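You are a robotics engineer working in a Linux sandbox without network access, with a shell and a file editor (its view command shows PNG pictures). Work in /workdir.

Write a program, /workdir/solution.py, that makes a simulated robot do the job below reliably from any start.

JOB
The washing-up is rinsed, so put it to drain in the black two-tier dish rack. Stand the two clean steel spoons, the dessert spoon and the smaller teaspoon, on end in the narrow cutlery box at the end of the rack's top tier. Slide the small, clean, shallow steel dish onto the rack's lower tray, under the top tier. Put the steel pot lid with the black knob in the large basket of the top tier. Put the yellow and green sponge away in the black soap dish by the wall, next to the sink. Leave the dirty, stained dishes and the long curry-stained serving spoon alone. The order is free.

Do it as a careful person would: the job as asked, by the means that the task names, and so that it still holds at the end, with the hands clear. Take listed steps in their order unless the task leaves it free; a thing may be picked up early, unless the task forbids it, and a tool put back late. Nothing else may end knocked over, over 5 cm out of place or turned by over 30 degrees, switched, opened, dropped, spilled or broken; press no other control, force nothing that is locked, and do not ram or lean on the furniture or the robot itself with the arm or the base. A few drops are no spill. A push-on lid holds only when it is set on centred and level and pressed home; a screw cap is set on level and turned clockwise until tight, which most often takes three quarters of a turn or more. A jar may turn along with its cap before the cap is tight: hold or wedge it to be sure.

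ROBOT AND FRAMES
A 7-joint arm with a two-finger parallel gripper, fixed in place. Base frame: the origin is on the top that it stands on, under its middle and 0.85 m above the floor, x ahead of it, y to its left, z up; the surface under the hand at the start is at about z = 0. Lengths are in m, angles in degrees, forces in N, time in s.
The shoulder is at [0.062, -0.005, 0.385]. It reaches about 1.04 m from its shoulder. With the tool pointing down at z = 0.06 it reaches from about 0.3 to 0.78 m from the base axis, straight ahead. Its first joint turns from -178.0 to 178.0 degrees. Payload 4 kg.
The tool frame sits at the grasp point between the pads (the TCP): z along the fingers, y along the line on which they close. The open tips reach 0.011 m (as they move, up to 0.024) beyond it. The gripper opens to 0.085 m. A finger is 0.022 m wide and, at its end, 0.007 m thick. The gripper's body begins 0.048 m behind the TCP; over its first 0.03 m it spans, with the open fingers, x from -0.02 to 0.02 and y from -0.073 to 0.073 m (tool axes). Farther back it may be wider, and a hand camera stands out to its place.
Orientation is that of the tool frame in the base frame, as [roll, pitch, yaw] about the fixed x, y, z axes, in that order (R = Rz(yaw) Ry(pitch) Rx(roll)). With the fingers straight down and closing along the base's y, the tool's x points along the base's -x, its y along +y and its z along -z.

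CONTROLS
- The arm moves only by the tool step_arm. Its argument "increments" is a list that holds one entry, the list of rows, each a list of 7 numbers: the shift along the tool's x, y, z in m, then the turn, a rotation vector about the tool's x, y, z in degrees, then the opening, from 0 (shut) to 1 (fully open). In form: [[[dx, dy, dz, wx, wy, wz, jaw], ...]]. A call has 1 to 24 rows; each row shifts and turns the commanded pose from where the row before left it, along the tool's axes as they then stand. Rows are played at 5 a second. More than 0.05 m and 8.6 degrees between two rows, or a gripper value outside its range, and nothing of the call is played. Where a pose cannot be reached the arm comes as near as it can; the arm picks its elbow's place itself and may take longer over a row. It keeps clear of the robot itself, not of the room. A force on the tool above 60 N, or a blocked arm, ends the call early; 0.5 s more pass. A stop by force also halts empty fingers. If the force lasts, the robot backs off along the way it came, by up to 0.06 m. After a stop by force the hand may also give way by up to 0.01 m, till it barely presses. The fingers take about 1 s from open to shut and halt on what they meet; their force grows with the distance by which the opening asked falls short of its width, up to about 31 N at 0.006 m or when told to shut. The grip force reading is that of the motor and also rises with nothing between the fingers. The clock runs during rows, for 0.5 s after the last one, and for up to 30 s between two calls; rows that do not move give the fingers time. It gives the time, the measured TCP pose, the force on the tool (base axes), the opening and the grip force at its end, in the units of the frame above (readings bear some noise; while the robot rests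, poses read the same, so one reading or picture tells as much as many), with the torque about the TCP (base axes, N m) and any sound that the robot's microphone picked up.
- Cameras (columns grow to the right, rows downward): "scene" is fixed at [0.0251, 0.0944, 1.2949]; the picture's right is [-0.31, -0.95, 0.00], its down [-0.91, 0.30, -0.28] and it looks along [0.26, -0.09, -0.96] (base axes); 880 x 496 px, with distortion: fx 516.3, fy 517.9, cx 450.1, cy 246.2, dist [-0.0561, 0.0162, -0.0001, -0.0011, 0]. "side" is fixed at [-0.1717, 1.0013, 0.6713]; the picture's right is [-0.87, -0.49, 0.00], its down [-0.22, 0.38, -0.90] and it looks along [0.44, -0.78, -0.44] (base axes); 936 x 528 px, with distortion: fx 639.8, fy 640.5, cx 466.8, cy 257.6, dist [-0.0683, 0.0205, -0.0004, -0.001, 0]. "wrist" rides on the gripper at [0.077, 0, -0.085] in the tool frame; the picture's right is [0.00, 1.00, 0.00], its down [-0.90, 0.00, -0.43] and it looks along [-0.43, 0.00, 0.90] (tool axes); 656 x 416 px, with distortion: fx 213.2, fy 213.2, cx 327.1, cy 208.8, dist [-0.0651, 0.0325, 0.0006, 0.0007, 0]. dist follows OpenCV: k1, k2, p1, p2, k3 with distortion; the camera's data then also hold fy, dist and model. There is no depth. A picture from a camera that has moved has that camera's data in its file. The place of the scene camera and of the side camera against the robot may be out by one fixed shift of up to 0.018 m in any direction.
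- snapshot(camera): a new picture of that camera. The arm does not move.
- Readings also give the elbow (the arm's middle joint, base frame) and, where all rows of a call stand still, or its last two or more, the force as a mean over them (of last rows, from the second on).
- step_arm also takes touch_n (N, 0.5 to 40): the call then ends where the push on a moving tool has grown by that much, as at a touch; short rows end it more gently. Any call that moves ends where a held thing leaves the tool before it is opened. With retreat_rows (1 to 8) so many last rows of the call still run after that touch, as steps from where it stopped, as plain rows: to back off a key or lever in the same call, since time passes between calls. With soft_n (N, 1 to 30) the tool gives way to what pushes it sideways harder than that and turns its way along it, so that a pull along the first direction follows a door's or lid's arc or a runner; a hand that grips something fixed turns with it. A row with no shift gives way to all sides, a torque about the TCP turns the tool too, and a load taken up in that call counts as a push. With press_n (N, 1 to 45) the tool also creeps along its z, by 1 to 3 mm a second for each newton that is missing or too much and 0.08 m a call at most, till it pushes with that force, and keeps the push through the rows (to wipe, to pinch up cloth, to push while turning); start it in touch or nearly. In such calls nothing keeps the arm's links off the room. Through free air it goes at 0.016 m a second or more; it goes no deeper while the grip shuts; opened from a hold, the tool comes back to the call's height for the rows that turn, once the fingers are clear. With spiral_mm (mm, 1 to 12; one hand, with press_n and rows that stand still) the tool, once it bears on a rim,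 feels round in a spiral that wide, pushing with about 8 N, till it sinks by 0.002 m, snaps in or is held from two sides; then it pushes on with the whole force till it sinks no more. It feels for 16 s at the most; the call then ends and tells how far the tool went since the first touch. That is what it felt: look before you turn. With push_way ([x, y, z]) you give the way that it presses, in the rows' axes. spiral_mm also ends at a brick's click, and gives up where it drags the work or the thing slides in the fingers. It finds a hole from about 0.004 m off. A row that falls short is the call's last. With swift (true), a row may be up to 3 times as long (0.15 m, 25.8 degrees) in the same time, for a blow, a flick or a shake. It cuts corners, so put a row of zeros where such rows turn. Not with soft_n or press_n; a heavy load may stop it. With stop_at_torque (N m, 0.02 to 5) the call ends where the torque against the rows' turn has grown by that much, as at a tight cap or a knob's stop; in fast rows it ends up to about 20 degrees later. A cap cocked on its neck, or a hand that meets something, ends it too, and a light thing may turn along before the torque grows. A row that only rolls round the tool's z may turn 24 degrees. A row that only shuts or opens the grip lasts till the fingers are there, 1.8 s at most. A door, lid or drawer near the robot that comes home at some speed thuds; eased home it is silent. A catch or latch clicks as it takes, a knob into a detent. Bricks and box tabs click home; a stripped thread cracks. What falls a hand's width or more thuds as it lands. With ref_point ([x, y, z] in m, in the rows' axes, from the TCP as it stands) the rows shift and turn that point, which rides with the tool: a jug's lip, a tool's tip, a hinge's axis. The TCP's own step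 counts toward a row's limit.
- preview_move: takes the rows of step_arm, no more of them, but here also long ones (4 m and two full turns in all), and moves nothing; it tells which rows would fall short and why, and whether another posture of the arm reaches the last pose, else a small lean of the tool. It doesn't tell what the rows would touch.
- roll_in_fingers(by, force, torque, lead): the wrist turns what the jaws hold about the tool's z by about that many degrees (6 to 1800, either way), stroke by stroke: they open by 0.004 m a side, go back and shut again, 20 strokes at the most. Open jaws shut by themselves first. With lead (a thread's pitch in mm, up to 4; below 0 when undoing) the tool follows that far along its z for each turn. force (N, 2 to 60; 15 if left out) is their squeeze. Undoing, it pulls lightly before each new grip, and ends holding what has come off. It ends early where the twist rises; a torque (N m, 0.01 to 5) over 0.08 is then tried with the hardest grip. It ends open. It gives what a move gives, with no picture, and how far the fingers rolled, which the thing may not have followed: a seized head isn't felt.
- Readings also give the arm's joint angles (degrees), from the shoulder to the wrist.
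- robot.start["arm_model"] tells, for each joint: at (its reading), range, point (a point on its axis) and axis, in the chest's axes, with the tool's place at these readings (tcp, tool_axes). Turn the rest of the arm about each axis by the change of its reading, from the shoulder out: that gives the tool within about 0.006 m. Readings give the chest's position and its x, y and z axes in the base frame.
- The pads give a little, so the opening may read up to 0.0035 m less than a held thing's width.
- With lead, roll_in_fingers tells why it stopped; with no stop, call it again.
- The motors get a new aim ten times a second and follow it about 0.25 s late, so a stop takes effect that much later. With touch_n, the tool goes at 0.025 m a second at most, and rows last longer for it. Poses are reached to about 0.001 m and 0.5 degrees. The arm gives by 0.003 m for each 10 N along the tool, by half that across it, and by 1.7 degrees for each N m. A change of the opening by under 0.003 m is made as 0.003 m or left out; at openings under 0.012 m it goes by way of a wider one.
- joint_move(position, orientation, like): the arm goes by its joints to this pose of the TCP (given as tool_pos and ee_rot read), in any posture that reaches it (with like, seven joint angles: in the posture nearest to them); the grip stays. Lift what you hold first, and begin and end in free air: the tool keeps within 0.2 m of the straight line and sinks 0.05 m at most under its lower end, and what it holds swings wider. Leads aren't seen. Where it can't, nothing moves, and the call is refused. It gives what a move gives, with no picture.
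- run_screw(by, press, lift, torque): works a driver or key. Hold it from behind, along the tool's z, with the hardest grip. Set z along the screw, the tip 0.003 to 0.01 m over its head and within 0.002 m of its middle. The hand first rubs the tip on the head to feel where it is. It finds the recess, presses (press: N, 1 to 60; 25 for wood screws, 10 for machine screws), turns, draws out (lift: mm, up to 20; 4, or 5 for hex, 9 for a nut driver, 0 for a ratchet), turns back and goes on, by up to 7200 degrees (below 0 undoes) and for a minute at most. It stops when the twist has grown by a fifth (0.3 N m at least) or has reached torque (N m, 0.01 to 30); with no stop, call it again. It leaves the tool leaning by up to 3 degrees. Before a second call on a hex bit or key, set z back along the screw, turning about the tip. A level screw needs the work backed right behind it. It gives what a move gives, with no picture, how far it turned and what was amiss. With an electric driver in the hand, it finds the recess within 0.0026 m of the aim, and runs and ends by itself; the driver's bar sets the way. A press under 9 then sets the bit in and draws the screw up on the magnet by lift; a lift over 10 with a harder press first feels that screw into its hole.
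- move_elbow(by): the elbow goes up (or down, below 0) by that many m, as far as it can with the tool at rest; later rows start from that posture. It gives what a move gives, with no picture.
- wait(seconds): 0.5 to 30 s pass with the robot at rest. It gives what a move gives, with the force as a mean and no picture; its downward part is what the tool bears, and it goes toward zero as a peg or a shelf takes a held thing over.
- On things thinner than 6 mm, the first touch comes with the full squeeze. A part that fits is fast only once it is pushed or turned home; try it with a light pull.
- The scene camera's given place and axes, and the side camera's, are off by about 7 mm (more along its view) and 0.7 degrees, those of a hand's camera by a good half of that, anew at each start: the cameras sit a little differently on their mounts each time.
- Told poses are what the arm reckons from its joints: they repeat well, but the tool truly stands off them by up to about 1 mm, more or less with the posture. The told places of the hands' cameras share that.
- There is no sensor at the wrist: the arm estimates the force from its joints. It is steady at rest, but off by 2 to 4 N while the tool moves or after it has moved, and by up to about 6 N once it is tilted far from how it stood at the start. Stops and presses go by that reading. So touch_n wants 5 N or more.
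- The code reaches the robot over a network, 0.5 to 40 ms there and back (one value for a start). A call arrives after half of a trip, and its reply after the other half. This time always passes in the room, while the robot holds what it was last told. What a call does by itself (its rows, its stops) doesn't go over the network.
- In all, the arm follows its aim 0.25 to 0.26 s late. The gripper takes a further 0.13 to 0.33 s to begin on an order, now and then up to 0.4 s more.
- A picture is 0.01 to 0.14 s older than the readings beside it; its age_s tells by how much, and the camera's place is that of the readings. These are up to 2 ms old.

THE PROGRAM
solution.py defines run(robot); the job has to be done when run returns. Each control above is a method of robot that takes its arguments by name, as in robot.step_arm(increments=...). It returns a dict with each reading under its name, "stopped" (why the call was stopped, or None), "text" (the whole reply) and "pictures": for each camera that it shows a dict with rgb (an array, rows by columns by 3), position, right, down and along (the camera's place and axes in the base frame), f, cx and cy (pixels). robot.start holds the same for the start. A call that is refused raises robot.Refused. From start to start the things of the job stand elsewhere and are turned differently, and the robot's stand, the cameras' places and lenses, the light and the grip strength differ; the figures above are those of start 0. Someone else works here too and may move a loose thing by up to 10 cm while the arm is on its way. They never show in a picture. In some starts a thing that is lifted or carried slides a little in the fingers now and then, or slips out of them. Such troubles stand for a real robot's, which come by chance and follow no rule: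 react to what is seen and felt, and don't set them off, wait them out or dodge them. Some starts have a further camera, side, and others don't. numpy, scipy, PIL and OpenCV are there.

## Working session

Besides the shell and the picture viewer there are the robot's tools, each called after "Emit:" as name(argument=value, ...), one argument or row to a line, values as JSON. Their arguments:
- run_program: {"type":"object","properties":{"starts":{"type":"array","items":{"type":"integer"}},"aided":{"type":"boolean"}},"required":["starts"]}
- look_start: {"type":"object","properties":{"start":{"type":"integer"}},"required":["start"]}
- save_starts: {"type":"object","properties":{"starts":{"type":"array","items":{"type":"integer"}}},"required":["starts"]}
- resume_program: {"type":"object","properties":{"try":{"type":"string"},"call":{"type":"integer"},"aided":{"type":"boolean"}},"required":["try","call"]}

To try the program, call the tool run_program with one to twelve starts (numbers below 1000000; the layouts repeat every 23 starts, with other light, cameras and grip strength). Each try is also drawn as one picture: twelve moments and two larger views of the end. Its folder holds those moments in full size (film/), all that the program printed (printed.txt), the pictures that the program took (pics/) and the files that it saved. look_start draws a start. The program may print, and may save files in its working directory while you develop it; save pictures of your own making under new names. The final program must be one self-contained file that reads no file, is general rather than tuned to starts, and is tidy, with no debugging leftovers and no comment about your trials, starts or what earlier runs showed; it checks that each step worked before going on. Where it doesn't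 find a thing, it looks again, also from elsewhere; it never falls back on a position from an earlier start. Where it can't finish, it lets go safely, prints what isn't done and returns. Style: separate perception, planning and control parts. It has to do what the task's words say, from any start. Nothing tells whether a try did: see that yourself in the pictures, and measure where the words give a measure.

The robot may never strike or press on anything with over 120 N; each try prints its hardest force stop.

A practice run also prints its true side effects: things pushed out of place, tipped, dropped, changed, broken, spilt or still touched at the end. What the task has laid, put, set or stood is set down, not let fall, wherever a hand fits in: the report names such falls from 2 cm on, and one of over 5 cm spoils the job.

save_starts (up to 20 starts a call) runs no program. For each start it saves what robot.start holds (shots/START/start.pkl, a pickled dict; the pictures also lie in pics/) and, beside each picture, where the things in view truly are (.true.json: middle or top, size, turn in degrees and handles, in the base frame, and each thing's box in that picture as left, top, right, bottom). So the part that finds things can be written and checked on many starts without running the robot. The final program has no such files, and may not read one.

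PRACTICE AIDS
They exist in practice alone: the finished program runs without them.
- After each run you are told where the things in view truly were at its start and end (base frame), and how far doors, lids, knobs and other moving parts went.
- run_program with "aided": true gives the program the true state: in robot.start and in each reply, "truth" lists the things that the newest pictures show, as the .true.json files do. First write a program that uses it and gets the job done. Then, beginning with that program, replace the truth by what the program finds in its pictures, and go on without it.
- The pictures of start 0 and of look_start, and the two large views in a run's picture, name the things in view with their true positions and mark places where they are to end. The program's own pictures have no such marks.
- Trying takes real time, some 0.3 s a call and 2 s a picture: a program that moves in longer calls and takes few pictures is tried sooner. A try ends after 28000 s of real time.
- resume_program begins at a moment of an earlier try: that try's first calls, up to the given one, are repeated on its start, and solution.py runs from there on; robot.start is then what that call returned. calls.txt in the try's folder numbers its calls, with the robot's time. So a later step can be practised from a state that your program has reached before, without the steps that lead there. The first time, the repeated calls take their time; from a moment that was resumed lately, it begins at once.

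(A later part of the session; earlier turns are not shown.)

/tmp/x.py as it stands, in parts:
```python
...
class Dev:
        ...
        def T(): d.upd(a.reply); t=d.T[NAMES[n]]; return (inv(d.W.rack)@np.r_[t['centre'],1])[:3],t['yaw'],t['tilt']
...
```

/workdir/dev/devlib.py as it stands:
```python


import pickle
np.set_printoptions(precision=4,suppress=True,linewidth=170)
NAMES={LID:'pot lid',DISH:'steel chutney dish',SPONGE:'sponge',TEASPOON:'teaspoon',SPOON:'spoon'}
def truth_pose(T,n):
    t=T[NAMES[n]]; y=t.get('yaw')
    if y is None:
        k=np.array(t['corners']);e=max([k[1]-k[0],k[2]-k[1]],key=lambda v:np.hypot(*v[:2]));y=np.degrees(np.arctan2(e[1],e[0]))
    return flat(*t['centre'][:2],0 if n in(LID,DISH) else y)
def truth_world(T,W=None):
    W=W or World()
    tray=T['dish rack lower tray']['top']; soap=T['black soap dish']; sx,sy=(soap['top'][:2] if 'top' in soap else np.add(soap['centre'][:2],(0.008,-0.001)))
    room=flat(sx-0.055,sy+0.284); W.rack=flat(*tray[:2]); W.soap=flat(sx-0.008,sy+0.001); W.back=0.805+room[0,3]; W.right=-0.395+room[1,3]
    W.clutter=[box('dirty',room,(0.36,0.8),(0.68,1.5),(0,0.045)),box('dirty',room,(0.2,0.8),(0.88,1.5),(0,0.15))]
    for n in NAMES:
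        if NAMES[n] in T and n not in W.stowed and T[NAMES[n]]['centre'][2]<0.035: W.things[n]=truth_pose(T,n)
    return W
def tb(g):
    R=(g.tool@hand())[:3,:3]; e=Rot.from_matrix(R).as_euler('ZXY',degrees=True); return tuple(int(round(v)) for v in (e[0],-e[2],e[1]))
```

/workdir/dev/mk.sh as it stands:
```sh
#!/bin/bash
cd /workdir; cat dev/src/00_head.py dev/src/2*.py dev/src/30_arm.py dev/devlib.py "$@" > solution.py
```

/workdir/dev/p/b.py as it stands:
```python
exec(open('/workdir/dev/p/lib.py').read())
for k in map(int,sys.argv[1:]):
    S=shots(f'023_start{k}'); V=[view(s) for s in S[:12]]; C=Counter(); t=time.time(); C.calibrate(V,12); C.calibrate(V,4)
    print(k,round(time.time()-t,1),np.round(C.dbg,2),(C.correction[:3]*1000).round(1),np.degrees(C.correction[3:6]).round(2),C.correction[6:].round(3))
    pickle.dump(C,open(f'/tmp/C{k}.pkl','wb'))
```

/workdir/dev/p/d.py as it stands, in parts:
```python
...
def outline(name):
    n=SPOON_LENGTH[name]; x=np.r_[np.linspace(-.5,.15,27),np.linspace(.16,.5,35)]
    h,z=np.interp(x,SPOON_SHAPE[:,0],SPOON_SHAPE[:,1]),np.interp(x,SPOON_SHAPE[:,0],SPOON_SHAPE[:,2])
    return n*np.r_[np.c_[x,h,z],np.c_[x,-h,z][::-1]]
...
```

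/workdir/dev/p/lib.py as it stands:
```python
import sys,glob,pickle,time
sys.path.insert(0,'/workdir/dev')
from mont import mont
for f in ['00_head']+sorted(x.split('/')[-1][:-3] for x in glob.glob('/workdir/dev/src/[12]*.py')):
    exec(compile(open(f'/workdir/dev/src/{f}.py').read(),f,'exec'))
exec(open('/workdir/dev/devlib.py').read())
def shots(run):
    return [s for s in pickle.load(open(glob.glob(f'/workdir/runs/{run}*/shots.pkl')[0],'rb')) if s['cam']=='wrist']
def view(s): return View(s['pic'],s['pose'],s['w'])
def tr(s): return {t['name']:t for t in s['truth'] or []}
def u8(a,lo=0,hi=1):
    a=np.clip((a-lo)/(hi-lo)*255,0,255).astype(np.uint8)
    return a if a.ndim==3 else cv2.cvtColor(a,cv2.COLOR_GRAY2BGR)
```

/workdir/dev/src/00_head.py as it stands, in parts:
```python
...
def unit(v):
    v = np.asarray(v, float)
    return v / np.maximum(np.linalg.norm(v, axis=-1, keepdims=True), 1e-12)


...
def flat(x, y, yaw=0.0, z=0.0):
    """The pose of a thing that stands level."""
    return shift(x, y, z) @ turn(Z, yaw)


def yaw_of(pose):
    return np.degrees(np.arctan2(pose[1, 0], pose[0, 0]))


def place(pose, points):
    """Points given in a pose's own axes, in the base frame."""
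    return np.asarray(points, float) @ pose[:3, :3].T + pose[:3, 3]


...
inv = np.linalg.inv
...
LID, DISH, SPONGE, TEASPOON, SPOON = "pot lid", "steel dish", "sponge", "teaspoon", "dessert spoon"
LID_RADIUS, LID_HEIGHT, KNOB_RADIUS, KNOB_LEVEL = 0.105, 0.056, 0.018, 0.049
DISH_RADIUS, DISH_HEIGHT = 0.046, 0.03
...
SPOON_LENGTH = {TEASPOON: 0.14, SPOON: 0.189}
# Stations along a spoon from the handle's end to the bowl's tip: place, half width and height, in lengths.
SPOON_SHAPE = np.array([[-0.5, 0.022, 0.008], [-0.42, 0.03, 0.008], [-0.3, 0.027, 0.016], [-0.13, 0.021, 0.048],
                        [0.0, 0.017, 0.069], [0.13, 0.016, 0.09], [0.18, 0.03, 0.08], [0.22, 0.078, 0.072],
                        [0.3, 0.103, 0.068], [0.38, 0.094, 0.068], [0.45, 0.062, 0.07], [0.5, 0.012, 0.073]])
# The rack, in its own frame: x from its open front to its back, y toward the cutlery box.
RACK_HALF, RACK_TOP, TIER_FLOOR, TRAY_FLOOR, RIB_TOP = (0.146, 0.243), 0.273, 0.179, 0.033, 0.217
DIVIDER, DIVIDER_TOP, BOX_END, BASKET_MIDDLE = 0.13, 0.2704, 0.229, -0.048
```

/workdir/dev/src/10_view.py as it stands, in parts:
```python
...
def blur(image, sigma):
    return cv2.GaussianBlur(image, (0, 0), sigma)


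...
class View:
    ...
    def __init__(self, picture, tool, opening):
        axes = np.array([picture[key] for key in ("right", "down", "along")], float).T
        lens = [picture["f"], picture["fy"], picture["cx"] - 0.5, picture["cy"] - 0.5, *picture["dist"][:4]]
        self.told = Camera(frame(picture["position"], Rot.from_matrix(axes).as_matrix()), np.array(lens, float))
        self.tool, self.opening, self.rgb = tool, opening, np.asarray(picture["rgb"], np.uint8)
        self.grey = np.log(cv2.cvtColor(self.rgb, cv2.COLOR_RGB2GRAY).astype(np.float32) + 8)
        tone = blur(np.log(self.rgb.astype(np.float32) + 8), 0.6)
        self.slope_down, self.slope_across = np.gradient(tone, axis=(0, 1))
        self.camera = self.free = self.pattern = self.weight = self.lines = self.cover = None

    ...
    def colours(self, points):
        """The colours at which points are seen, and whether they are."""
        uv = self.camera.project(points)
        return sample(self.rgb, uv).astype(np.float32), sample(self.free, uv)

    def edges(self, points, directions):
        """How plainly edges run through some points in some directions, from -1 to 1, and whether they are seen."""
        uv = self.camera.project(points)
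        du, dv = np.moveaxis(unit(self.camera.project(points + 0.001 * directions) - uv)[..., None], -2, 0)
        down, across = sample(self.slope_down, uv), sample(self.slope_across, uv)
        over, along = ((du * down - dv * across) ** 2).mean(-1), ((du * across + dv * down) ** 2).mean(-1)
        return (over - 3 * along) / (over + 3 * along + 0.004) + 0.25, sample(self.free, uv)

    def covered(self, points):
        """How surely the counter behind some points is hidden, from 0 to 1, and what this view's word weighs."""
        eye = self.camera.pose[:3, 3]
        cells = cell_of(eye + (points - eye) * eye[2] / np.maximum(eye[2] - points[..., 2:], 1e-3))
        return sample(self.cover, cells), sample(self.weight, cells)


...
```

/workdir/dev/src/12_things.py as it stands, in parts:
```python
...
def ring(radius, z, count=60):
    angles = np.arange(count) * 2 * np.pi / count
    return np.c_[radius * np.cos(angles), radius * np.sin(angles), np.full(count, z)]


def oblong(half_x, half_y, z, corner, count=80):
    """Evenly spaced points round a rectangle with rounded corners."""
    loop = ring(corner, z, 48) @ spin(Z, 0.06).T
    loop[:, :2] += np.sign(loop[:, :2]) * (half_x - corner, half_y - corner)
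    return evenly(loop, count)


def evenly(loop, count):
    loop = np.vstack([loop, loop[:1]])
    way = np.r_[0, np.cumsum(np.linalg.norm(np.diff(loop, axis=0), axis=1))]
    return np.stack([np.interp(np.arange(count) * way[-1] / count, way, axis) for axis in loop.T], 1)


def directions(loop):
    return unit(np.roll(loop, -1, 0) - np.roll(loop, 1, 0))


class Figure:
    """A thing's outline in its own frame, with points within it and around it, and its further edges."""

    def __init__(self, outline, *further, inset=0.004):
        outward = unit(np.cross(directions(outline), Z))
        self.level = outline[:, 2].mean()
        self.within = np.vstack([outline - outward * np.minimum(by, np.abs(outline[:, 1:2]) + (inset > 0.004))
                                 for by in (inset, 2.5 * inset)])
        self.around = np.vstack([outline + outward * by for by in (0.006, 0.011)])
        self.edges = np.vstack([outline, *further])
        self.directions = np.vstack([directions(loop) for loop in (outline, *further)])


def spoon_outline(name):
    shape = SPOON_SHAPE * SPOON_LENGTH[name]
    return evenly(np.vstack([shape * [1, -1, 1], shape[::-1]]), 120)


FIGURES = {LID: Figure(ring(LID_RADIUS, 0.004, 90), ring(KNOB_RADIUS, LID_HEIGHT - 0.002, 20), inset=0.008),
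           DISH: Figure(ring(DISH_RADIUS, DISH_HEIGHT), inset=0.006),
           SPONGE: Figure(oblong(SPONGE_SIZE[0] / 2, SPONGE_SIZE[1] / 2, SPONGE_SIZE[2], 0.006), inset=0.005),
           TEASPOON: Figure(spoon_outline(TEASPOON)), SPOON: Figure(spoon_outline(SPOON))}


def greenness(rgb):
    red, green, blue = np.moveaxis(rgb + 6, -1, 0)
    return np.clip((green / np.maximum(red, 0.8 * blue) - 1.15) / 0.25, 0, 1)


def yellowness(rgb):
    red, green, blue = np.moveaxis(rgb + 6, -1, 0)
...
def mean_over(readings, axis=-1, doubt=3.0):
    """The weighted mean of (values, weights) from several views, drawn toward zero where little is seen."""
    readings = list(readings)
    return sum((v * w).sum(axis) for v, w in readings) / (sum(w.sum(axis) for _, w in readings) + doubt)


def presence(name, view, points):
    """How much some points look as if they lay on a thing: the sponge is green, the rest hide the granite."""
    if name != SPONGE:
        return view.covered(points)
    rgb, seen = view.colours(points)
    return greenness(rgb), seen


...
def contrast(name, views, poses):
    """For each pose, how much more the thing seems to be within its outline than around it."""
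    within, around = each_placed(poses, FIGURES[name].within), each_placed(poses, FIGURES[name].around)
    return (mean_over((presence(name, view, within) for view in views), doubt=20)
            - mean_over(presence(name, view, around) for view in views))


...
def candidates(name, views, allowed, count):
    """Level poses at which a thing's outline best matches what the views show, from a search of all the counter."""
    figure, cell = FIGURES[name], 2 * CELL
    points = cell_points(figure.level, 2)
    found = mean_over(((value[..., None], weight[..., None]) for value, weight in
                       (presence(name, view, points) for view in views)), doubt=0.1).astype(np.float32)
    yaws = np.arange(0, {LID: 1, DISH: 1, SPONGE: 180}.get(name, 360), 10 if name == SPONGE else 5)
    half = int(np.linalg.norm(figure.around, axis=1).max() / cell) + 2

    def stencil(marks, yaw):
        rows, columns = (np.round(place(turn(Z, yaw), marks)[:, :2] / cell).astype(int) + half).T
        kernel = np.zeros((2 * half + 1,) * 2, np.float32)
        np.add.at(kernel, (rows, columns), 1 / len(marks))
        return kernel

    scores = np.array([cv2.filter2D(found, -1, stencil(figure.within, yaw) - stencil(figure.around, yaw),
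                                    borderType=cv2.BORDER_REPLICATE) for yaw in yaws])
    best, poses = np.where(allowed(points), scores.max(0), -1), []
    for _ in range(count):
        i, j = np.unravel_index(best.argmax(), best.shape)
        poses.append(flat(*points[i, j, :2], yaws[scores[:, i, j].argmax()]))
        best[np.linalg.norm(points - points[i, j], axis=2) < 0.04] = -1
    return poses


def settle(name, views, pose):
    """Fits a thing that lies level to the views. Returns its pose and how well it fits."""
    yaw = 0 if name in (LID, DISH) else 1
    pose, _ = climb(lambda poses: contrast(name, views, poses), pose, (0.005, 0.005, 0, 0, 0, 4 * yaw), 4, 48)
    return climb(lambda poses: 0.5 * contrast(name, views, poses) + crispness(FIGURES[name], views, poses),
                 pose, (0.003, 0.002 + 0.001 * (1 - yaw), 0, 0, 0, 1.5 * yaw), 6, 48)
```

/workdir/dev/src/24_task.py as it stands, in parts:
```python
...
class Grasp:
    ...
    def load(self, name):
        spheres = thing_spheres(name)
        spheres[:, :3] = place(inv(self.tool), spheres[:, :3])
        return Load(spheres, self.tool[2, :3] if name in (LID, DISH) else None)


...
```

View /workdir/dev/m1.png

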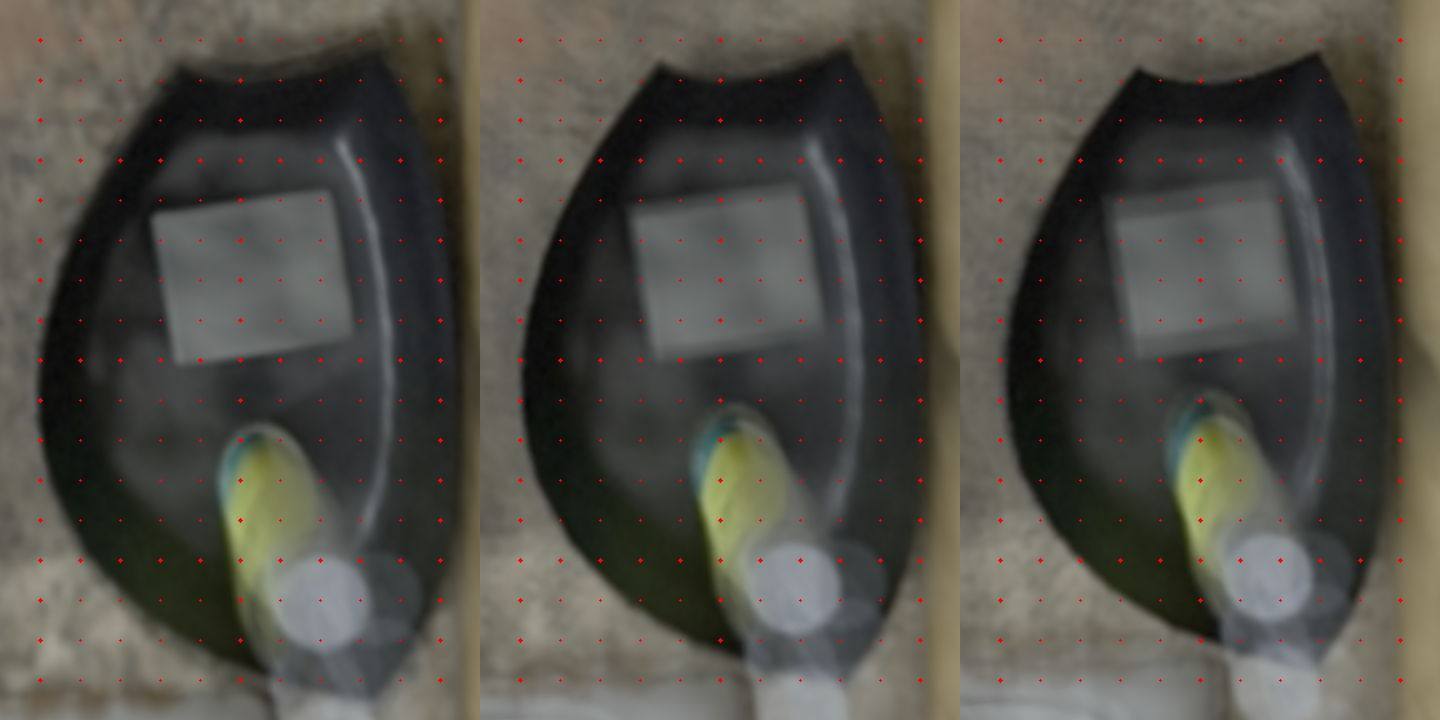

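```bash
cd /workdir && python3 - <<'EOF'
s=open('dev/src/00_head.py').read()
s=s.replace("LID_RADIUS, LID_HEIGHT, KNOB_RADIUS, KNOB_LEVEL = 0.105,","LID_RADIUS, LID_HEIGHT, KNOB_RADIUS, KNOB_LEVEL = 0.106,")
a=s.index("SPOON_SHAPE ="); b=s.index("# The rack, in its own")
s=s[:a]+'''SPOON_SHAPE = np.array([[-0.494, 0.018, 0.008], [-0.48, 0.029, 0.008], [-0.42, 0.031, 0.008], [-0.3, 0.028, 0.016],
                        [-0.13, 0.022, 0.048], [0.0, 0.018, 0.069], [0.135, 0.017, 0.09], [0.185, 0.03, 0.08],
                        [0.226, 0.08, 0.072], [0.265, 0.1, 0.069], [0.306, 0.106, 0.068], [0.386, 0.098, 0.068],
                        [0.456, 0.066, 0.07], [0.49, 0.038, 0.072], [0.504, 0.008, 0.073]])
'''+s[b:]
s=s.replace('RACK_HALF, RACK_TOP,','RACK, SOAP_DISH = "dish rack", "soap dish"\nRACK_HALF, RACK_TOP,').replace("(0.146, 0.243)","(0.1455, 0.2455)")
s+='''# The rim of the fish-shaped soap dish, whose tail points along its x, and the scouring pad in it.
SOAP_RIM = [(0.146, 0.032), (0.118, 0.055), (0.075, 0.078), (0.03, 0.093), (-0.01, 0.097), (-0.055, 0.088),
            (-0.095, 0.06), (-0.123, 0.025), (-0.155, -0.045), (-0.125, -0.078), (-0.065, -0.093), (0, -0.096),
            (0.065, -0.093), (0.118, -0.078), (0.154, -0.06), (0.143, -0.035), (0.138, -0.003)]
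SOAP_TOP, SOAP_PAD = 0.05, flat(0.042, -0.006, 8, 0.016)
'''
open('dev/src/00_head.py','w').write(s)

s=open('dev/src/12_things.py').read()
a=s.index("class Figure:"); b=s.index("def greenness")
s=s[:a]+'''class Figure:
    """An outline in a thing's own frame, with points within and around it, and the thing's further edges."""

    def __init__(self, outline, *further, depths=(0.006, 0.014)):
        outward = unit(np.cross(directions(outline), Z))
        self.level = outline[:, 2].mean()
        self.within = np.vstack([outline - depth * outward for depth in depths] or [outline * [1, 0.5, 1]])
        self.around = np.vstack([outline + gap * outward for gap in (0.006, 0.011)])
        self.edges = np.vstack([outline, *further])
        self.directions = np.vstack([directions(loop) for loop in (outline, *further)])


def spoon_figure(name):
    shape = SPOON_SHAPE * SPOON_LENGTH[name]
    return Figure(evenly(np.vstack([shape * [1, -1, 1], shape[::-1]]), 130), depths=())


FIGURES = {LID: Figure(ring(LID_RADIUS, 0.003, 90), ring(KNOB_RADIUS, LID_HEIGHT - 0.002, 20), depths=(0.008, 0.02)),
           DISH: Figure(ring(0.0456, 0.028)),
           SPONGE: Figure(oblong(0.0465, 0.0313, 0.031, 0.006)),
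           TEASPOON: spoon_figure(TEASPOON),
           SPOON: spoon_figure(SPOON),
           RACK: Figure(oblong(*RACK_HALF, 0.269, 0.028, 200)),
           SOAP_DISH: Figure(evenly(np.c_[SOAP_RIM, np.full(len(SOAP_RIM), SOAP_TOP)], 100),
                             place(SOAP_PAD, oblong(0.0375, 0.045, 0, 0.002, 40)))}
YAWS = {LID: [0], DISH: [0], SPONGE: range(0, 180, 10), TEASPOON: range(0, 360, 5), SPOON: range(0, 360, 5),
        RACK: range(-20, 21, 2), SOAP_DISH: range(-30, 31, 5)}


'''+s[b:]
s=s.replace('''    """How much some points look as if they lay on a thing: the sponge is green, the rest hide the granite."""
    if name != SPONGE:
        return view.covered(points)
    rgb, seen = view.colours(points)
    return greenness(rgb), seen
''','''    """How much points look as if they lay on a thing: by its colour or, for steel, as it hides the granite."""
    if name not in (SPONGE, RACK, SOAP_DISH):
        return view.covered(points)
    rgb, seen = view.colours(points)
    return greenness(rgb) if name == SPONGE else np.clip(1.2 - 1.5 * rgb.mean(-1) / view.brightness, 0, 1), seen
''')
s=s.replace('''    yaws = np.arange(0, {LID: 1, DISH: 1, SPONGE: 180}.get(name, 360), 10 if name == SPONGE else 5)
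''','').replace("for yaw in yaws])","for yaw in YAWS[name]])").replace("yaws[scores","YAWS[name][scores")
s=s.replace('''    yaw = 0 if name in (LID, DISH) else 1
''','''    yaw = {LID: 0, DISH: 0, RACK: 0.4}.get(name, 1)
''').replace("(0.003, 0.002 + 0.001 * (1 - yaw), 0, 0, 0, 1.5 * yaw), 6, 48)","(0.003, 0.0025, 0, 0, 0, 1.5 * yaw), 6, 60)")
s+='''

def wall_foot(views, across, positions, stretch):
    """Where the counter meets a wall: the position along an axis (0 or 1) at which an edge best shows."""
    along = np.eye(3)[1 - across]
    points = np.multiply.outer(positions, np.eye(3)[across])[:, None] + np.multiply.outer(stretch, along)
    strength = mean_over((view.edges(points, along) for view in views), doubt=30)
    return positions[strength.argmax()], strength.max(), np.sort(strength[abs(positions-positions[strength.argmax()])>.008])[-1]
'''
open('dev/src/12_things.py','w').write(s)
s=open('dev/src/10_view.py').read()
s=s.replace("        tone = blur(","        self.brightness = np.percentile(self.rgb.mean(2), 75)\n        tone = blur(")
open('dev/src/10_view.py','w').write(s)
EOF
python3 dev/p/b.py 1 2 3 4 5 6 >/dev/null
cat > dev/p/h.py <<'EOF'
exec(open('/workdir/dev/p/lib.py').read())
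for k in map(int,sys.argv[1:]):
    C=pickle.load(open(f'/tmp/C{k}.pkl','rb')); V=C.views; S=shots(f'023_start{k}'); T={}
    for s in S[:12]: T.update(tr(s))
    W=truth_world(T); t=time.time(); print('start',k)
    for n,vs,tp in ((RACK,V[:2],W.rack),(SOAP_DISH,V[2:4],W.soap)):
        o=''
        for p in candidates(n,vs,lambda P:P[...,1]<0.1,2):
            q,sc=settle(n,vs,p); e=inv(tp)@q; c=contrast(n,vs,q[None])[0]
            o+=(f' | OK {e[0,3]*1000:4.1f} {e[1,3]*1000:4.1f} {yaw_of(e):4.1f}' if np.hypot(*e[:2,3])<.015 else f' | at {q[0,3]:.2f} {q[1,3]:.2f}')+f' c{c:.2f} e{sc-.5*c:.2f}'
        print(f'  {n:13s}',o)
    print('  back',np.round(wall_foot(V,0,np.arange(.65,.95,.001),np.arange(.15,.65,.005)),3),round(W.back,3),'right',np.round(wall_foot(V[:4],1,np.arange(-.55,-.3,.001),np.arange(-.1,.4,.005)),3),round(W.right,3),'t',round(time.time()-t,1))
EOF
python3 dev/p/h.py 1 2 3 4 5 6
```

```text
start 1
  dish rack      | OK -0.4 -0.7 -0.1 c0.59 e1.11 | at 0.54 -0.31 c0.26 e0.75
  soap dish      | OK -1.0  2.1 -0.2 c0.50 e0.85 | at 0.03 -0.33 c0.38 e0.24
  back [0.753 0.833 0.269] 0.755 right [-0.452  0.652  0.495] -0.445 t 0.5
start 2
  dish rack      | OK -0.3 -1.2  0.1 c0.61 e1.10 | at 0.62 -0.14 c0.38 e0.46
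  soap dish      | OK -1.1 -0.3 -0.0 c0.38 e0.86 | at -0.06 -0.18 c0.17 e0.21
  back [0.802 0.725 0.306] 0.805 right [-0.403  0.805  0.539] -0.395 t 0.5
start 3
  dish rack      | OK -0.3  0.1  0.1 c0.64 e1.11 | at 0.60 -0.04 c0.36 e0.69
  soap dish      | OK -3.0 -0.1  1.0 c0.36 e0.84 | at -0.05 -0.19 c0.16 e0.15
  back [0.802 0.678 0.312] 0.805 right [-0.403  0.801  0.549] -0.395 t 0.5
start 4
  dish rack      | OK -0.2  0.4  0.1 c0.63 e1.11 | at 0.59 -0.04 c0.34 e0.66
  soap dish      | OK -2.0  0.4  0.8 c0.37 e0.89 | at -0.05 -0.18 c0.14 e0.16
  back [0.802 0.726 0.285] 0.805 right [-0.402  0.816  0.564] -0.395 t 0.5
start 5
  dish rack      | OK  0.7  0.1  0.0 c0.64 e1.13 | at 0.59 -0.04 c0.34 e0.68
  soap dish      | OK -0.5  0.5 -0.7 c0.36 e0.80 | at -0.05 -0.18 c0.14 e0.17
  back [0.802 0.655 0.287] 0.805 right [-0.403  0.803  0.545] -0.395 t 0.5
start 6
  dish rack      | OK  0.9 -0.1  0.1 c0.62 e1.10 | at 0.58 -0.31 c0.30 e0.71
  soap dish      | OK  0.3  3.7 -2.5 c0.51 e0.79 | at 0.00 -0.21 c0.23 e0.20
  back [0.804 0.784 0.302] 0.805 right [-0.452  0.663  0.44 ] -0.445 t 0.5
```

```bash
cd /workdir
for k in 2 3 5; do echo "== $k"; grep -E "grasp|shut|lifted|swing|near|touch|TROUBLE|lies|MOVED|after" runs/023_start$k/printed.txt | cut -c1-135 | sed 's/ at \[/ [/; s/inhand //; s/  */ /g' | awk '{ if ($1=="swing" && prev==$3$4$5$6$7) next; prev=$3$4$5$6$7; print }' | head -75; done
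```

```text
== 2
pot lid grasp (90, 0, 0) 
 shut t63 w0.0384 [ 0 1 29] [0.681, 0.297, 0.028] yaw 60.0 tilt 0 
 lifted t64 w0.0384 [ 0 0 29] [0.682, 0.297, 0.097] yaw 60.0 tilt 0 
 swing t69 w0.0384 [ 0 0 30] [0.423, 0.263, 0.268] yaw 58.0 tilt 0 
 swing t70 w0.0384 [ 0 0 29] [0.34, 0.191, 0.392] yaw 60.0 tilt 0 
 near t78 w0.0384 [ 0 0 30] [0.578, -0.186, 0.256] yaw 1.0 tilt 0 
 touch t80 w0.0384 [ 0 0 30] [0.578, -0.186, 0.25] yaw 1.0 tilt 0 stopped in row 8: the force on the tool changed by as m
 after t85 w0.0701 [ 0 0 75] [0.578, -0.186, 0.25] yaw 1.0 tilt 0 
steel dish grasp (160, 50, -10) 
 shut t99 w0.0081 [ 15 -39 24] [0.281, 0.497, 0.015] yaw -34.0 tilt 0 
 lifted t101 w0.0077 [ 18 -37 26] [0.281, 0.496, 0.082] yaw -34.0 tilt 4 
 swing t107 w0.0077 [ 17 -37 26] [0.416, 0.231, 0.328] yaw -76.0 tilt 7 
 swing t112 w0.0077 [ 17 -37 25] [0.376, -0.173, 0.307] yaw -154.0 tilt 7 
 swing t113 w0.0077 [ 17 -37 26] [0.325, -0.224, 0.281] yaw -160.0 tilt 5 
 swing t115 w0.0077 [ 18 -37 26] [0.376, -0.199, 0.168] yaw -160.0 tilt 5 
 swing t116 w0.0077 [ 17 -37 25] [0.384, -0.202, 0.123] yaw -160.0 tilt 5 
 swing t118 w0.0077 [ 17 -37 26] [0.442, -0.192, 0.086] yaw -160.0 tilt 4 
 near t122 w0.0077 [ 17 -37 25] [0.507, -0.176, 0.057] yaw -160.0 tilt 4 
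 touch t124 w0.0077 [ 17 -37 26] [0.507, -0.176, 0.05] yaw -160.0 tilt 4 stopped in row 7: the force on the tool changed 
 after t129 w0.0264 [ 9 -53 101] [0.507, -0.177, 0.048] yaw -161.0 tilt 0 
sponge grasp (15, -45, -12) stage
 shut t154 w0.0372 [-6 -1 18] [0.714, 0.611, 0.017] yaw None tilt None 
 lifted t156 w0.0363 [-9 -1 22] [0.715, 0.611, 0.078] yaw None tilt None 
 swing t160 w0.0363 [-10 -1 22] [0.545, 0.514, 0.068] yaw None tilt None 
 near t162 w0.0363 [-9 -1 23] [0.545, 0.515, 0.019] yaw None tilt None 
 touch t164 w0.0369 [-7 -2 20] [0.546, 0.515, 0.017] yaw None tilt None stopped in row 8: the force on the tool changed by
 after t169 w0.0853 [-10 5 62] [0.54, 0.509, 0.016] yaw None tilt None 
sponge grasp (0, 0, 0) 
 shut t183 w0.0372 [1 1 8] [0.541, 0.51, 0.016] yaw None tilt None 
 lifted t185 w0.0369 [ 0 0 10] [0.54, 0.509, 0.081] yaw None tilt None 
 swing t192 w0.0369 [ 0 0 11] [0.7, 0.319, 0.399] yaw None tilt None 
TROUBLE no free way was found | 
 lies t200 w0.0512 [1 0 8] [0.698, 0.319, 0.401] yaw None tilt None 
teaspoon grasp (0, 0, 0) stage
 shut t212 w0.0189 [-15 0 21] [0.445, 0.543, 0.007] yaw -128.0 tilt 0 
 lifted t213 w0.0183 [-13 1 86] [0.445, 0.542, 0.007] yaw -129.0 tilt 1 
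 swing t216 w0.0183 [164 71 77] [0.445, 0.542, 0.007] yaw -129.0 tilt 1 
 near t219 w0.0183 [164 71 29] [0.445, 0.542, 0.007] yaw -129.0 tilt 1 
 touch t221 w0.0183 [164 71 19] [0.445, 0.542, 0.007] yaw -129.0 tilt 1 stopped in row 10: the force on the tool changed
 after t225 w0.0257 [165 70 65] [0.445, 0.542, 0.007] yaw -129.0 tilt 1 
teaspoon grasp (0, 0, 0) stage
 shut t237 w0.0071 [-15 0 18] [0.444, 0.542, 0.007] yaw -129.0 tilt 0 
 lifted t238 w0.0071 [-14 0 17] [0.445, 0.542, 0.077] yaw -129.0 tilt 1 
 swing t241 w0.0071 [-14 -1 17] [0.41, 0.445, 0.068] yaw -129.0 tilt 1 
 near t243 w0.0071 [-13 0 18] [0.41, 0.445, 0.018] yaw -129.0 tilt 1 
 touch t246 w0.0071 [-14 0 18] [0.41, 0.445, 0.007] yaw -129.0 tilt 1 stopped in row 11: the force on the tool changed 
 after t250 w0.0220 [-14 0 63] [0.41, 0.445, 0.007] yaw -129.0 tilt 0 
teaspoon grasp (180, -20, 0) 
 shut t269 w0.0093 [42 0 36] [0.41, 0.445, 0.007] yaw -129.0 tilt 0 
 lifted t270 w0.0093 [41 0 36] [0.41, 0.446, 0.077] yaw -130.0 tilt 0 
 swing t275 w0.0087 [42 0 36] [0.54, 0.707, 0.208] yaw -167.0 tilt 61 
 swing t278 w0.0087 [41 0 36] [0.47, 0.692, 0.211] yaw 155.0 tilt 48 
 swing t280 w0.0087 [41 0 36] [0.501, 0.676, 0.295] yaw 121.0 tilt 50 
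 swing t284 w0.0087 [41 0 36] [0.701, 0.369, 0.454] yaw -33.0 tilt 85 
TROUBLE the held thing left the tool; the commanded pose is now the measured one | 
 lies t288 w0.0505 [-476 198 -130] [0.611, 0.565, 0.008] yaw -147.0 tilt 176 
teaspoon grasp (0, -15, 0) stage
 shut t305 w0.0071 [-13 0 16] [0.611, 0.565, 0.008] yaw -147.0 tilt 176 
 lifted t307 w0.0071 [-13 0 15] [0.611, 0.565, 0.077] yaw -147.0 tilt 176 
 swing t311 w0.0071 [-14 1 16] [0.474, 0.445, 0.068] yaw 153.0 tilt 176 
 near t314 w0.0071 [-13 0 15] [0.475, 0.445, 0.02] yaw 153.0 tilt 176 
 touch t317 w0.0071 [-14 0 15] [0.475, 0.446, 0.008] yaw 153.0 tilt 176 stopped in row 12: the force on the tool change
 after t321 w0.0220 [-13 0 62] [0.475, 0.445, 0.008] yaw 153.0 tilt 176 
teaspoon grasp (180, -30, 0) 
 shut t342 w0.0087 [38 0 44] [0.475, 0.445, 0.008] yaw 153.0 tilt 176 
 lifted t343 w0.0087 [38 0 43] [0.475, 0.444, 0.078] yaw 153.0 tilt 176 
 swing t352 w0.0087 [38 0 44] [0.555, 0.136, 0.386] yaw -78.0 tilt 77 
 swing t354 w0.0087 [39 0 43] [0.484, 0.064, 0.371] yaw -91.0 tilt 73 
 near t359 w0.0087 [39 0 43] [0.485, 0.076, 0.259] yaw -91.0 tilt 73 
 touch t361 w0.0087 [39 0 44] [0.485, 0.075, 0.25] yaw -91.0 tilt 73 
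 after t364 w0.0217 [45 1 85] [0.485, 0.08, 0.245] yaw -90.0 tilt 73 
dessert spoon grasp (180, -30, 0) 
 shut t380 w0.0109 [29 0 37] [0.265, 0.311, 0.009] yaw -170.0 tilt 0 
 lifted t381 w0.0000 [-29 -2 84] [0.291, 0.313, 0.009] yaw -170.0 tilt 0 stopped in row 5: the held thing left the tool; 
TROUBLE lost | time: 381.4 tool_pos: [0.3083, 0.318, 0.0963] ee_rot: [180.0, -30.3, -170.3] wrist_force: [-2.9, 0.6, -1.5] torque: [-0.
== 3
pot lid grasp (90, 0, 0) 
 shut t57 w0.0388 [ 0 0 29] [0.557, 0.323, 0.028] yaw -24.0 tilt 0 
 lifted t59 w0.0388 [ 1 0 28] [0.557, 0.323, 0.099] yaw -24.0 tilt 0 
 swing t62 w0.0388 [ 0 1 29] [0.426, 0.265, 0.284] yaw -18.0 tilt 1 
 swing t63 w0.0388 [ 0 1 30] [0.391, 0.237, 0.347] yaw -18.0 tilt 0 
 swing t66 w0.0388 [ 0 -1 29] [0.596, -0.187, 0.345] yaw -84.0 tilt 0 
 near t70 w0.0388 [ 0 0 30] [0.596, -0.186, 0.256] yaw -84.0 tilt 0 
 touch t72 w0.0388 [ 1 0 29] [0.596, -0.186, 0.25] yaw -84.0 tilt 0 stopped in row 8: the force on the tool changed by as
 after t76 w0.0707 [ 0 0 76] [0.596, -0.186, 0.25] yaw -84.0 tilt 0 
steel dish grasp (180, 50, -10) 
 shut t91 w0.0072 [ 15 -38 24] [0.221, 0.498, 0.015] yaw 30.0 tilt 0 
 lifted t92 w0.0057 [ 20 -36 29] [0.221, 0.497, 0.078] yaw 29.0 tilt 8 
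 swing t98 w0.0057 [ 20 -36 30] [0.449, 0.312, 0.329] yaw -6.0 tilt 9 
 swing t100 w0.0057 [ 20 -36 29] [0.579, -0.036, 0.315] yaw -59.0 tilt 15 
 swing t103 w0.0057 [ 20 -36 30] [0.343, 0.165, 0.328] yaw -52.0 tilt 12 
 swing t105 w0.0057 [ 21 -36 30] [0.335, -0.048, 0.129] yaw -83.0 tilt 33 
 swing t108 w0.0057 [ 20 -36 30] [0.461, -0.212, 0.081] yaw -118.0 tilt 8 
 near t112 w0.0057 [ 21 -37 29] [0.525, -0.196, 0.052] yaw -119.0 tilt 7 
 touch t113 w0.0057 [ 20 -37 28] [0.525, -0.196, 0.052] yaw -119.0 tilt 7 stopped in row 3: the force on the tool changed
 after t118 w0.0258 [ 9 -54 103] [0.526, -0.197, 0.048] yaw -121.0 tilt 0 
sponge grasp (0, 15, 0) 
 shut t140 w0.0369 [ 0 -1 11] [0.558, 0.569, 0.016] yaw None tilt None 
 lifted t141 w0.0365 [ 0 -1 13] [0.558, 0.569, 0.08] yaw None tilt None 
 swing t147 w0.0365 [ 0 -1 14] [0.319, 0.151, 0.193] yaw None tilt None 
 swing t150 w0.0365 [ 0 0 14] [0.32, -0.141, 0.143] yaw None tilt None 
 near t156 w0.0365 [ 0 0 14] [0.083, -0.283, 0.037] yaw None tilt None 
 touch t158 w0.0369 [-1 0 10] [0.083, -0.283, 0.032] yaw None tilt None stopped in row 10: the force on the tool changed 
 after t163 w0.0851 [ 0 0 56] [0.084, -0.283, 0.032] yaw None tilt None 
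teaspoon grasp (180, -20, -6) 
 shut t184 w0.0000 [42 0 38] [0.406, 0.577, 0.007] yaw -52.0 tilt 5 
 lifted t185 w0.0000 [32 1 64] [0.406, 0.577, 0.007] yaw -52.0 tilt 5 stopped in row 3: the held thing left the tool; the 
TROUBLE lost | time: 185.3 tool_pos: [0.3699, 0.6142, 0.0558] ee_rot: [-173.9, -19.9, -52.0] wrist_force: [1.1, 1.1, -2.4] torque: [-0.
 lies t187 w0.0502 [32 1 64] [0.406, 0.577, 0.007] yaw -52.0 tilt 5 
teaspoon grasp (180, -20, -6) 
 shut t195 w0.0000 [42 0 37] [0.407, 0.578, 0.007] yaw -54.0 tilt 6 
 lifted t196 w0.0000 [32 1 63] [0.407, 0.578, 0.007] yaw -54.0 tilt 5 stopped in row 3: the held thing left the tool; the 
TROUBLE lost | time: 195.9 tool_pos: [0.3723, 0.6159, 0.0548] ee_rot: [-173.8, -19.8, -54.0] wrist_force: [0.8, 1.3, -2.3] torque: [-0.
 lies t198 w0.0498 [32 1 63] [0.407, 0.578, 0.007] yaw -54.0 tilt 5 
teaspoon grasp (180, -20, -6) 
 shut t206 w0.0000 [43 0 38] [0.408, 0.578, 0.007] yaw -55.0 tilt 5 
 lifted t207 w0.0000 [33 2 64] [0.408, 0.578, 0.007] yaw -55.0 tilt 5 stopped in row 3: the held thing left the tool; the 
TROUBLE lost | time: 206.6 tool_pos: [0.3746, 0.6191, 0.0555] ee_rot: [-173.4, -20.1, -56.3] wrist_force: [0.5, 1.9, -1.7] torque: [-0.
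 lies t208 w0.0505 [33 2 64] [0.408, 0.578, 0.007] yaw -55.0 tilt 5 
teaspoon grasp (180, -20, -6) 
 shut t216 w0.0000 [42 -1 37] [0.41, 0.579, 0.007] yaw -57.0 tilt 5 
 lifted t217 w0.0000 [34 0 60] [0.41, 0.579, 0.007] yaw -57.0 tilt 5 stopped in row 2: the held thing left the tool; the c
TROUBLE lost | time: 217.3 tool_pos: [0.376, 0.6193, 0.0519] ee_rot: [-173.5, -19.9, -57.4] wrist_force: [1.0, 2.3, -1.9] torque: [-0.4
 lies t219 w0.0498 [34 0 60] [0.41, 0.579, 0.007] yaw -57.0 tilt 5 
teaspoon grasp (180, 0, 0) stage
 shut t229 w0.0072 [13 0 17] [0.41, 0.58, 0.007] yaw -57.0 tilt 4 
 lifted t230 w0.0000 [ 8 4 78] [0.403, 0.581, 0.007] yaw -56.0 tilt 18 stopped in row 5: the held thing left the tool; the
TROUBLE lost | time: 230.1 tool_pos: [0.4019, 0.5902, 0.0854] ee_rot: [179.9, 0.0, -57.3] wrist_force: [0.9, 2.0, -1.4] torque: [-0.21,
 lies t232 w0.0505 [ 8 4 79] [0.403, 0.581, 0.007] yaw -56.0 tilt 18 
dessert spoon grasp (180, -20, 6) 
 shut t246 w0.0106 [32 0 32] [0.34, 0.257, 0.009] yaw 115.0 tilt 0 
 lifted t247 w0.0000 [ 5 -5 96] [0.344, 0.254, 0.009] yaw 118.0 tilt 17 stopped in row 5: the held thing left the tool; the
TROUBLE lost | time: 247.4 tool_pos: [0.356, 0.2186, 0.0979] ee_rot: [173.5, -19.8, 117.2] wrist_force: [2.2, 1.0, -1.3] torque: [-0.09
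 lies t250 w0.0502 [ 5 -5 96] [0.344, 0.254, 0.009] yaw 118.0 tilt 17 
dessert spoon grasp (180, -20, 6) 
 shut t257 w0.0027 [34 -4 25] [0.34, 0.251, 0.015] yaw 128.0 tilt 84 
 lifted t259 w0.0000 [ -7 -37 89] [0.326, 0.225, 0.009] yaw 143.0 tilt 17 stopped in row 5: the held thing left the tool; 
TROUBLE lost | time: 258.7 tool_pos: [0.3614, 0.2166, 0.0981] ee_rot: [173.5, -19.9, 120.1] wrist_force: [2.0, 0.3, -1.9] torque: [-0.0
 lies t261 w0.0502 [ -7 -37 88] [0.326, 0.225, 0.009] yaw 143.0 tilt 17 
dessert spoon grasp (180, 0, 0) stage
 shut t270 w0.0091 [19 0 15] [0.326, 0.225, 0.009] yaw 145.0 tilt 17 
 lifted t272 w0.0091 [20 -1 16] [0.324, 0.225, 0.079] yaw 144.0 tilt 18 
 swing t273 w0.0091 [20 -1 15] [0.344, 0.249, 0.069] yaw 175.0 tilt 17 
 near t276 w0.0091 [20 -1 15] [0.344, 0.249, 0.021] yaw 175.0 tilt 18 
 touch t279 w0.0091 [20 -1 15] [0.344, 0.249, 0.009] yaw 175.0 tilt 18 stopped in row 11: the force on the tool changed by
 after t283 w0.0217 [19 -1 61] [0.344, 0.249, 0.009] yaw 175.0 tilt 17 
dessert spoon grasp (180, -30, 0) 
 shut t294 w0.0103 [29 -1 37] [0.344, 0.248, 0.009] yaw 177.0 tilt 17 
 lifted t296 w0.0103 [30 -1 38] [0.343, 0.248, 0.078] yaw 178.0 tilt 18 
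 swing t300 w0.0103 [29 -1 37] [0.647, 0.39, 0.18] yaw 141.0 tilt 55 
 swing t303 w0.0103 [29 -1 37] [0.544, 0.463, 0.161] yaw 125.0 tilt 22 
== 5
pot lid grasp (90, 0, 0) 
 shut t58 w0.0380 [ 0 0 29] [0.583, 0.251, 0.028] yaw -89.0 tilt 0 
 lifted t59 w0.0380 [ 0 0 29] [0.583, 0.251, 0.098] yaw -89.0 tilt 0 
 swing t65 w0.0380 [ 0 -1 29] [0.33, 0.188, 0.393] yaw -89.0 tilt 0 
 swing t68 w0.0380 [ 5 0 34] [0.589, -0.189, 0.339] yaw -150.0 tilt 0 
 near t72 w0.0380 [ 5 -1 34] [0.589, -0.189, 0.252] yaw -150.0 tilt 0 
 touch t73 w0.0380 [ 5 0 34] [0.589, -0.189, 0.25] yaw -150.0 tilt 0 stopped in row 5: the force on the tool changed by a
 after t78 w0.0700 [ 4 -1 81] [0.589, -0.189, 0.25] yaw -150.0 tilt 0 
steel dish grasp (160, 50, -10) 
 shut t92 w0.0076 [ 17 -38 22] [0.298, 0.51, 0.015] yaw 157.0 tilt 0 
 lifted t93 w0.0069 [ 20 -36 25] [0.297, 0.508, 0.081] yaw 157.0 tilt 6 
 swing t100 w0.0069 [ 19 -36 25] [0.382, 0.413, 0.22] yaw 154.0 tilt 9 
 swing t102 w0.0069 [ 19 -37 26] [0.462, 0.192, 0.305] yaw 115.0 tilt 9 
 swing t104 w0.0069 [ 19 -37 25] [0.444, 0.028, 0.327] yaw 79.0 tilt 9 
 swing t105 w0.0053 [ 23 -36 29] [0.445, -0.07, 0.327] yaw 62.0 tilt 12 
 swing t107 w0.0053 [ 22 -36 29] [0.389, -0.172, 0.304] yaw 48.0 tilt 17 
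 swing t108 w0.0053 [ 23 -36 29] [0.385, -0.171, 0.292] yaw 40.0 tilt 11 
 swing t109 w0.0053 [ 22 -37 29] [0.379, -0.179, 0.275] yaw 33.0 tilt 9 
 swing t110 w0.0050 [ 22 -37 30] [0.371, -0.216, 0.246] yaw 34.0 tilt 9 
 swing t112 w0.0050 [ 22 -36 30] [0.374, -0.222, 0.113] yaw 33.0 tilt 8 
 swing t115 w0.0050 [ 23 -36 30] [0.457, -0.213, 0.079] yaw 33.0 tilt 9 
 near t118 w0.0050 [ 22 -37 29] [0.522, -0.197, 0.052] yaw 33.0 tilt 6 
 touch t121 w0.0053 [ 19 -39 26] [0.522, -0.198, 0.049] yaw 33.0 tilt 1 stopped in row 8: the force on the tool changed b
 after t126 w0.0261 [ 9 -54 101] [0.523, -0.198, 0.048] yaw 34.0 tilt 0 
sponge grasp (180, 0, 0) 
 shut t147 w0.0363 [0 1 8] [0.452, 0.596, 0.016] yaw None tilt None 
 lifted t148 w0.0370 [ 0 1 11] [0.451, 0.594, 0.08] yaw None tilt None 
 swing t160 w0.0370 [ 0 0 11] [0.716, 0.227, 0.353] yaw None tilt None 
 swing t171 w0.0370 [ 0 1 11] [0.085, -0.284, 0.091] yaw None tilt None 
 near t174 w0.0370 [ 0 0 11] [0.086, -0.283, 0.037] yaw None tilt None 
 touch t176 w0.0370 [0 0 9] [0.085, -0.283, 0.032] yaw None tilt None stopped in row 8: the force on the tool changed by a
 after t180 w0.0851 [ 0 0 55] [0.085, -0.283, 0.032] yaw None tilt None 
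teaspoon grasp (180, -30, 0) 
 shut t205 w0.0092 [38 0 44] [0.506, 0.472, 0.007] yaw 26.0 tilt 0 
 lifted t206 w0.0092 [38 0 44] [0.506, 0.472, 0.078] yaw 26.0 tilt 0 
 swing t212 w0.0092 [38 -1 44] [0.514, 0.609, 0.215] yaw -10.0 tilt 63 
TROUBLE the held thing left the tool; the commanded pose is now the measured one | 
 lies t216 w0.0495 [ 34 190 239] [0.537, 0.718, 0.021] yaw -144.0 tilt 16 
TROUBLE no plan | 
 lies t217 w0.0495 [ 34 190 239] [0.537, 0.718, 0.021] yaw -144.0 tilt 16 
dessert spoon grasp (180, -20, 6) 
 shut t231 w0.0109 [32 0 32] [0.423, 0.254, 0.009] yaw 88.0 tilt 1 
 lifted t232 w0.0109 [31 0 32] [0.424, 0.254, 0.079] yaw 88.0 tilt 0 
TROUBLE the held thing left the tool; the commanded pose is now the measured one | 
 lies t241 w0.0505 [-43 16 138] [0.475, 0.344, 0.009] yaw 55.0 tilt 0 
dessert spoon grasp (180, -30, 0) 
 shut t252 w0.0106 [29 0 37] [0.475, 0.344, 0.009] yaw 55.0 tilt 1 
 lifted t253 w0.0106 [29 1 38] [0.475, 0.343, 0.078] yaw 55.0 tilt 1 
 swing t258 w0.0106 [28 1 37] [0.507, 0.244, 0.078] yaw 72.0 tilt 37 
 swing t261 w0.0106 [28 0 38] [0.587, 0.18, 0.192] yaw 67.0 tilt 73 
 swing t264 w0.0106 [28 0 38] [0.575, 0.154, 0.413] yaw -78.0 tilt 103 
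 swing t265 w0.0106 [28 0 38] [0.572, 0.065, 0.397] yaw -90.0 tilt 104 
 near t270 w0.0106 [28 -1 38] [0.571, 0.079, 0.285] yaw -90.0 tilt 104 
 touch t273 w0.0106 [29 0 38] [0.572, 0.079, 0.272] yaw -90.0 tilt 104 stopped in row 13: the force on the tool changed b
 after t278 w0.0224 [31 1 77] [0.572, 0.085, 0.271] yaw -90.0 tilt 108 
```

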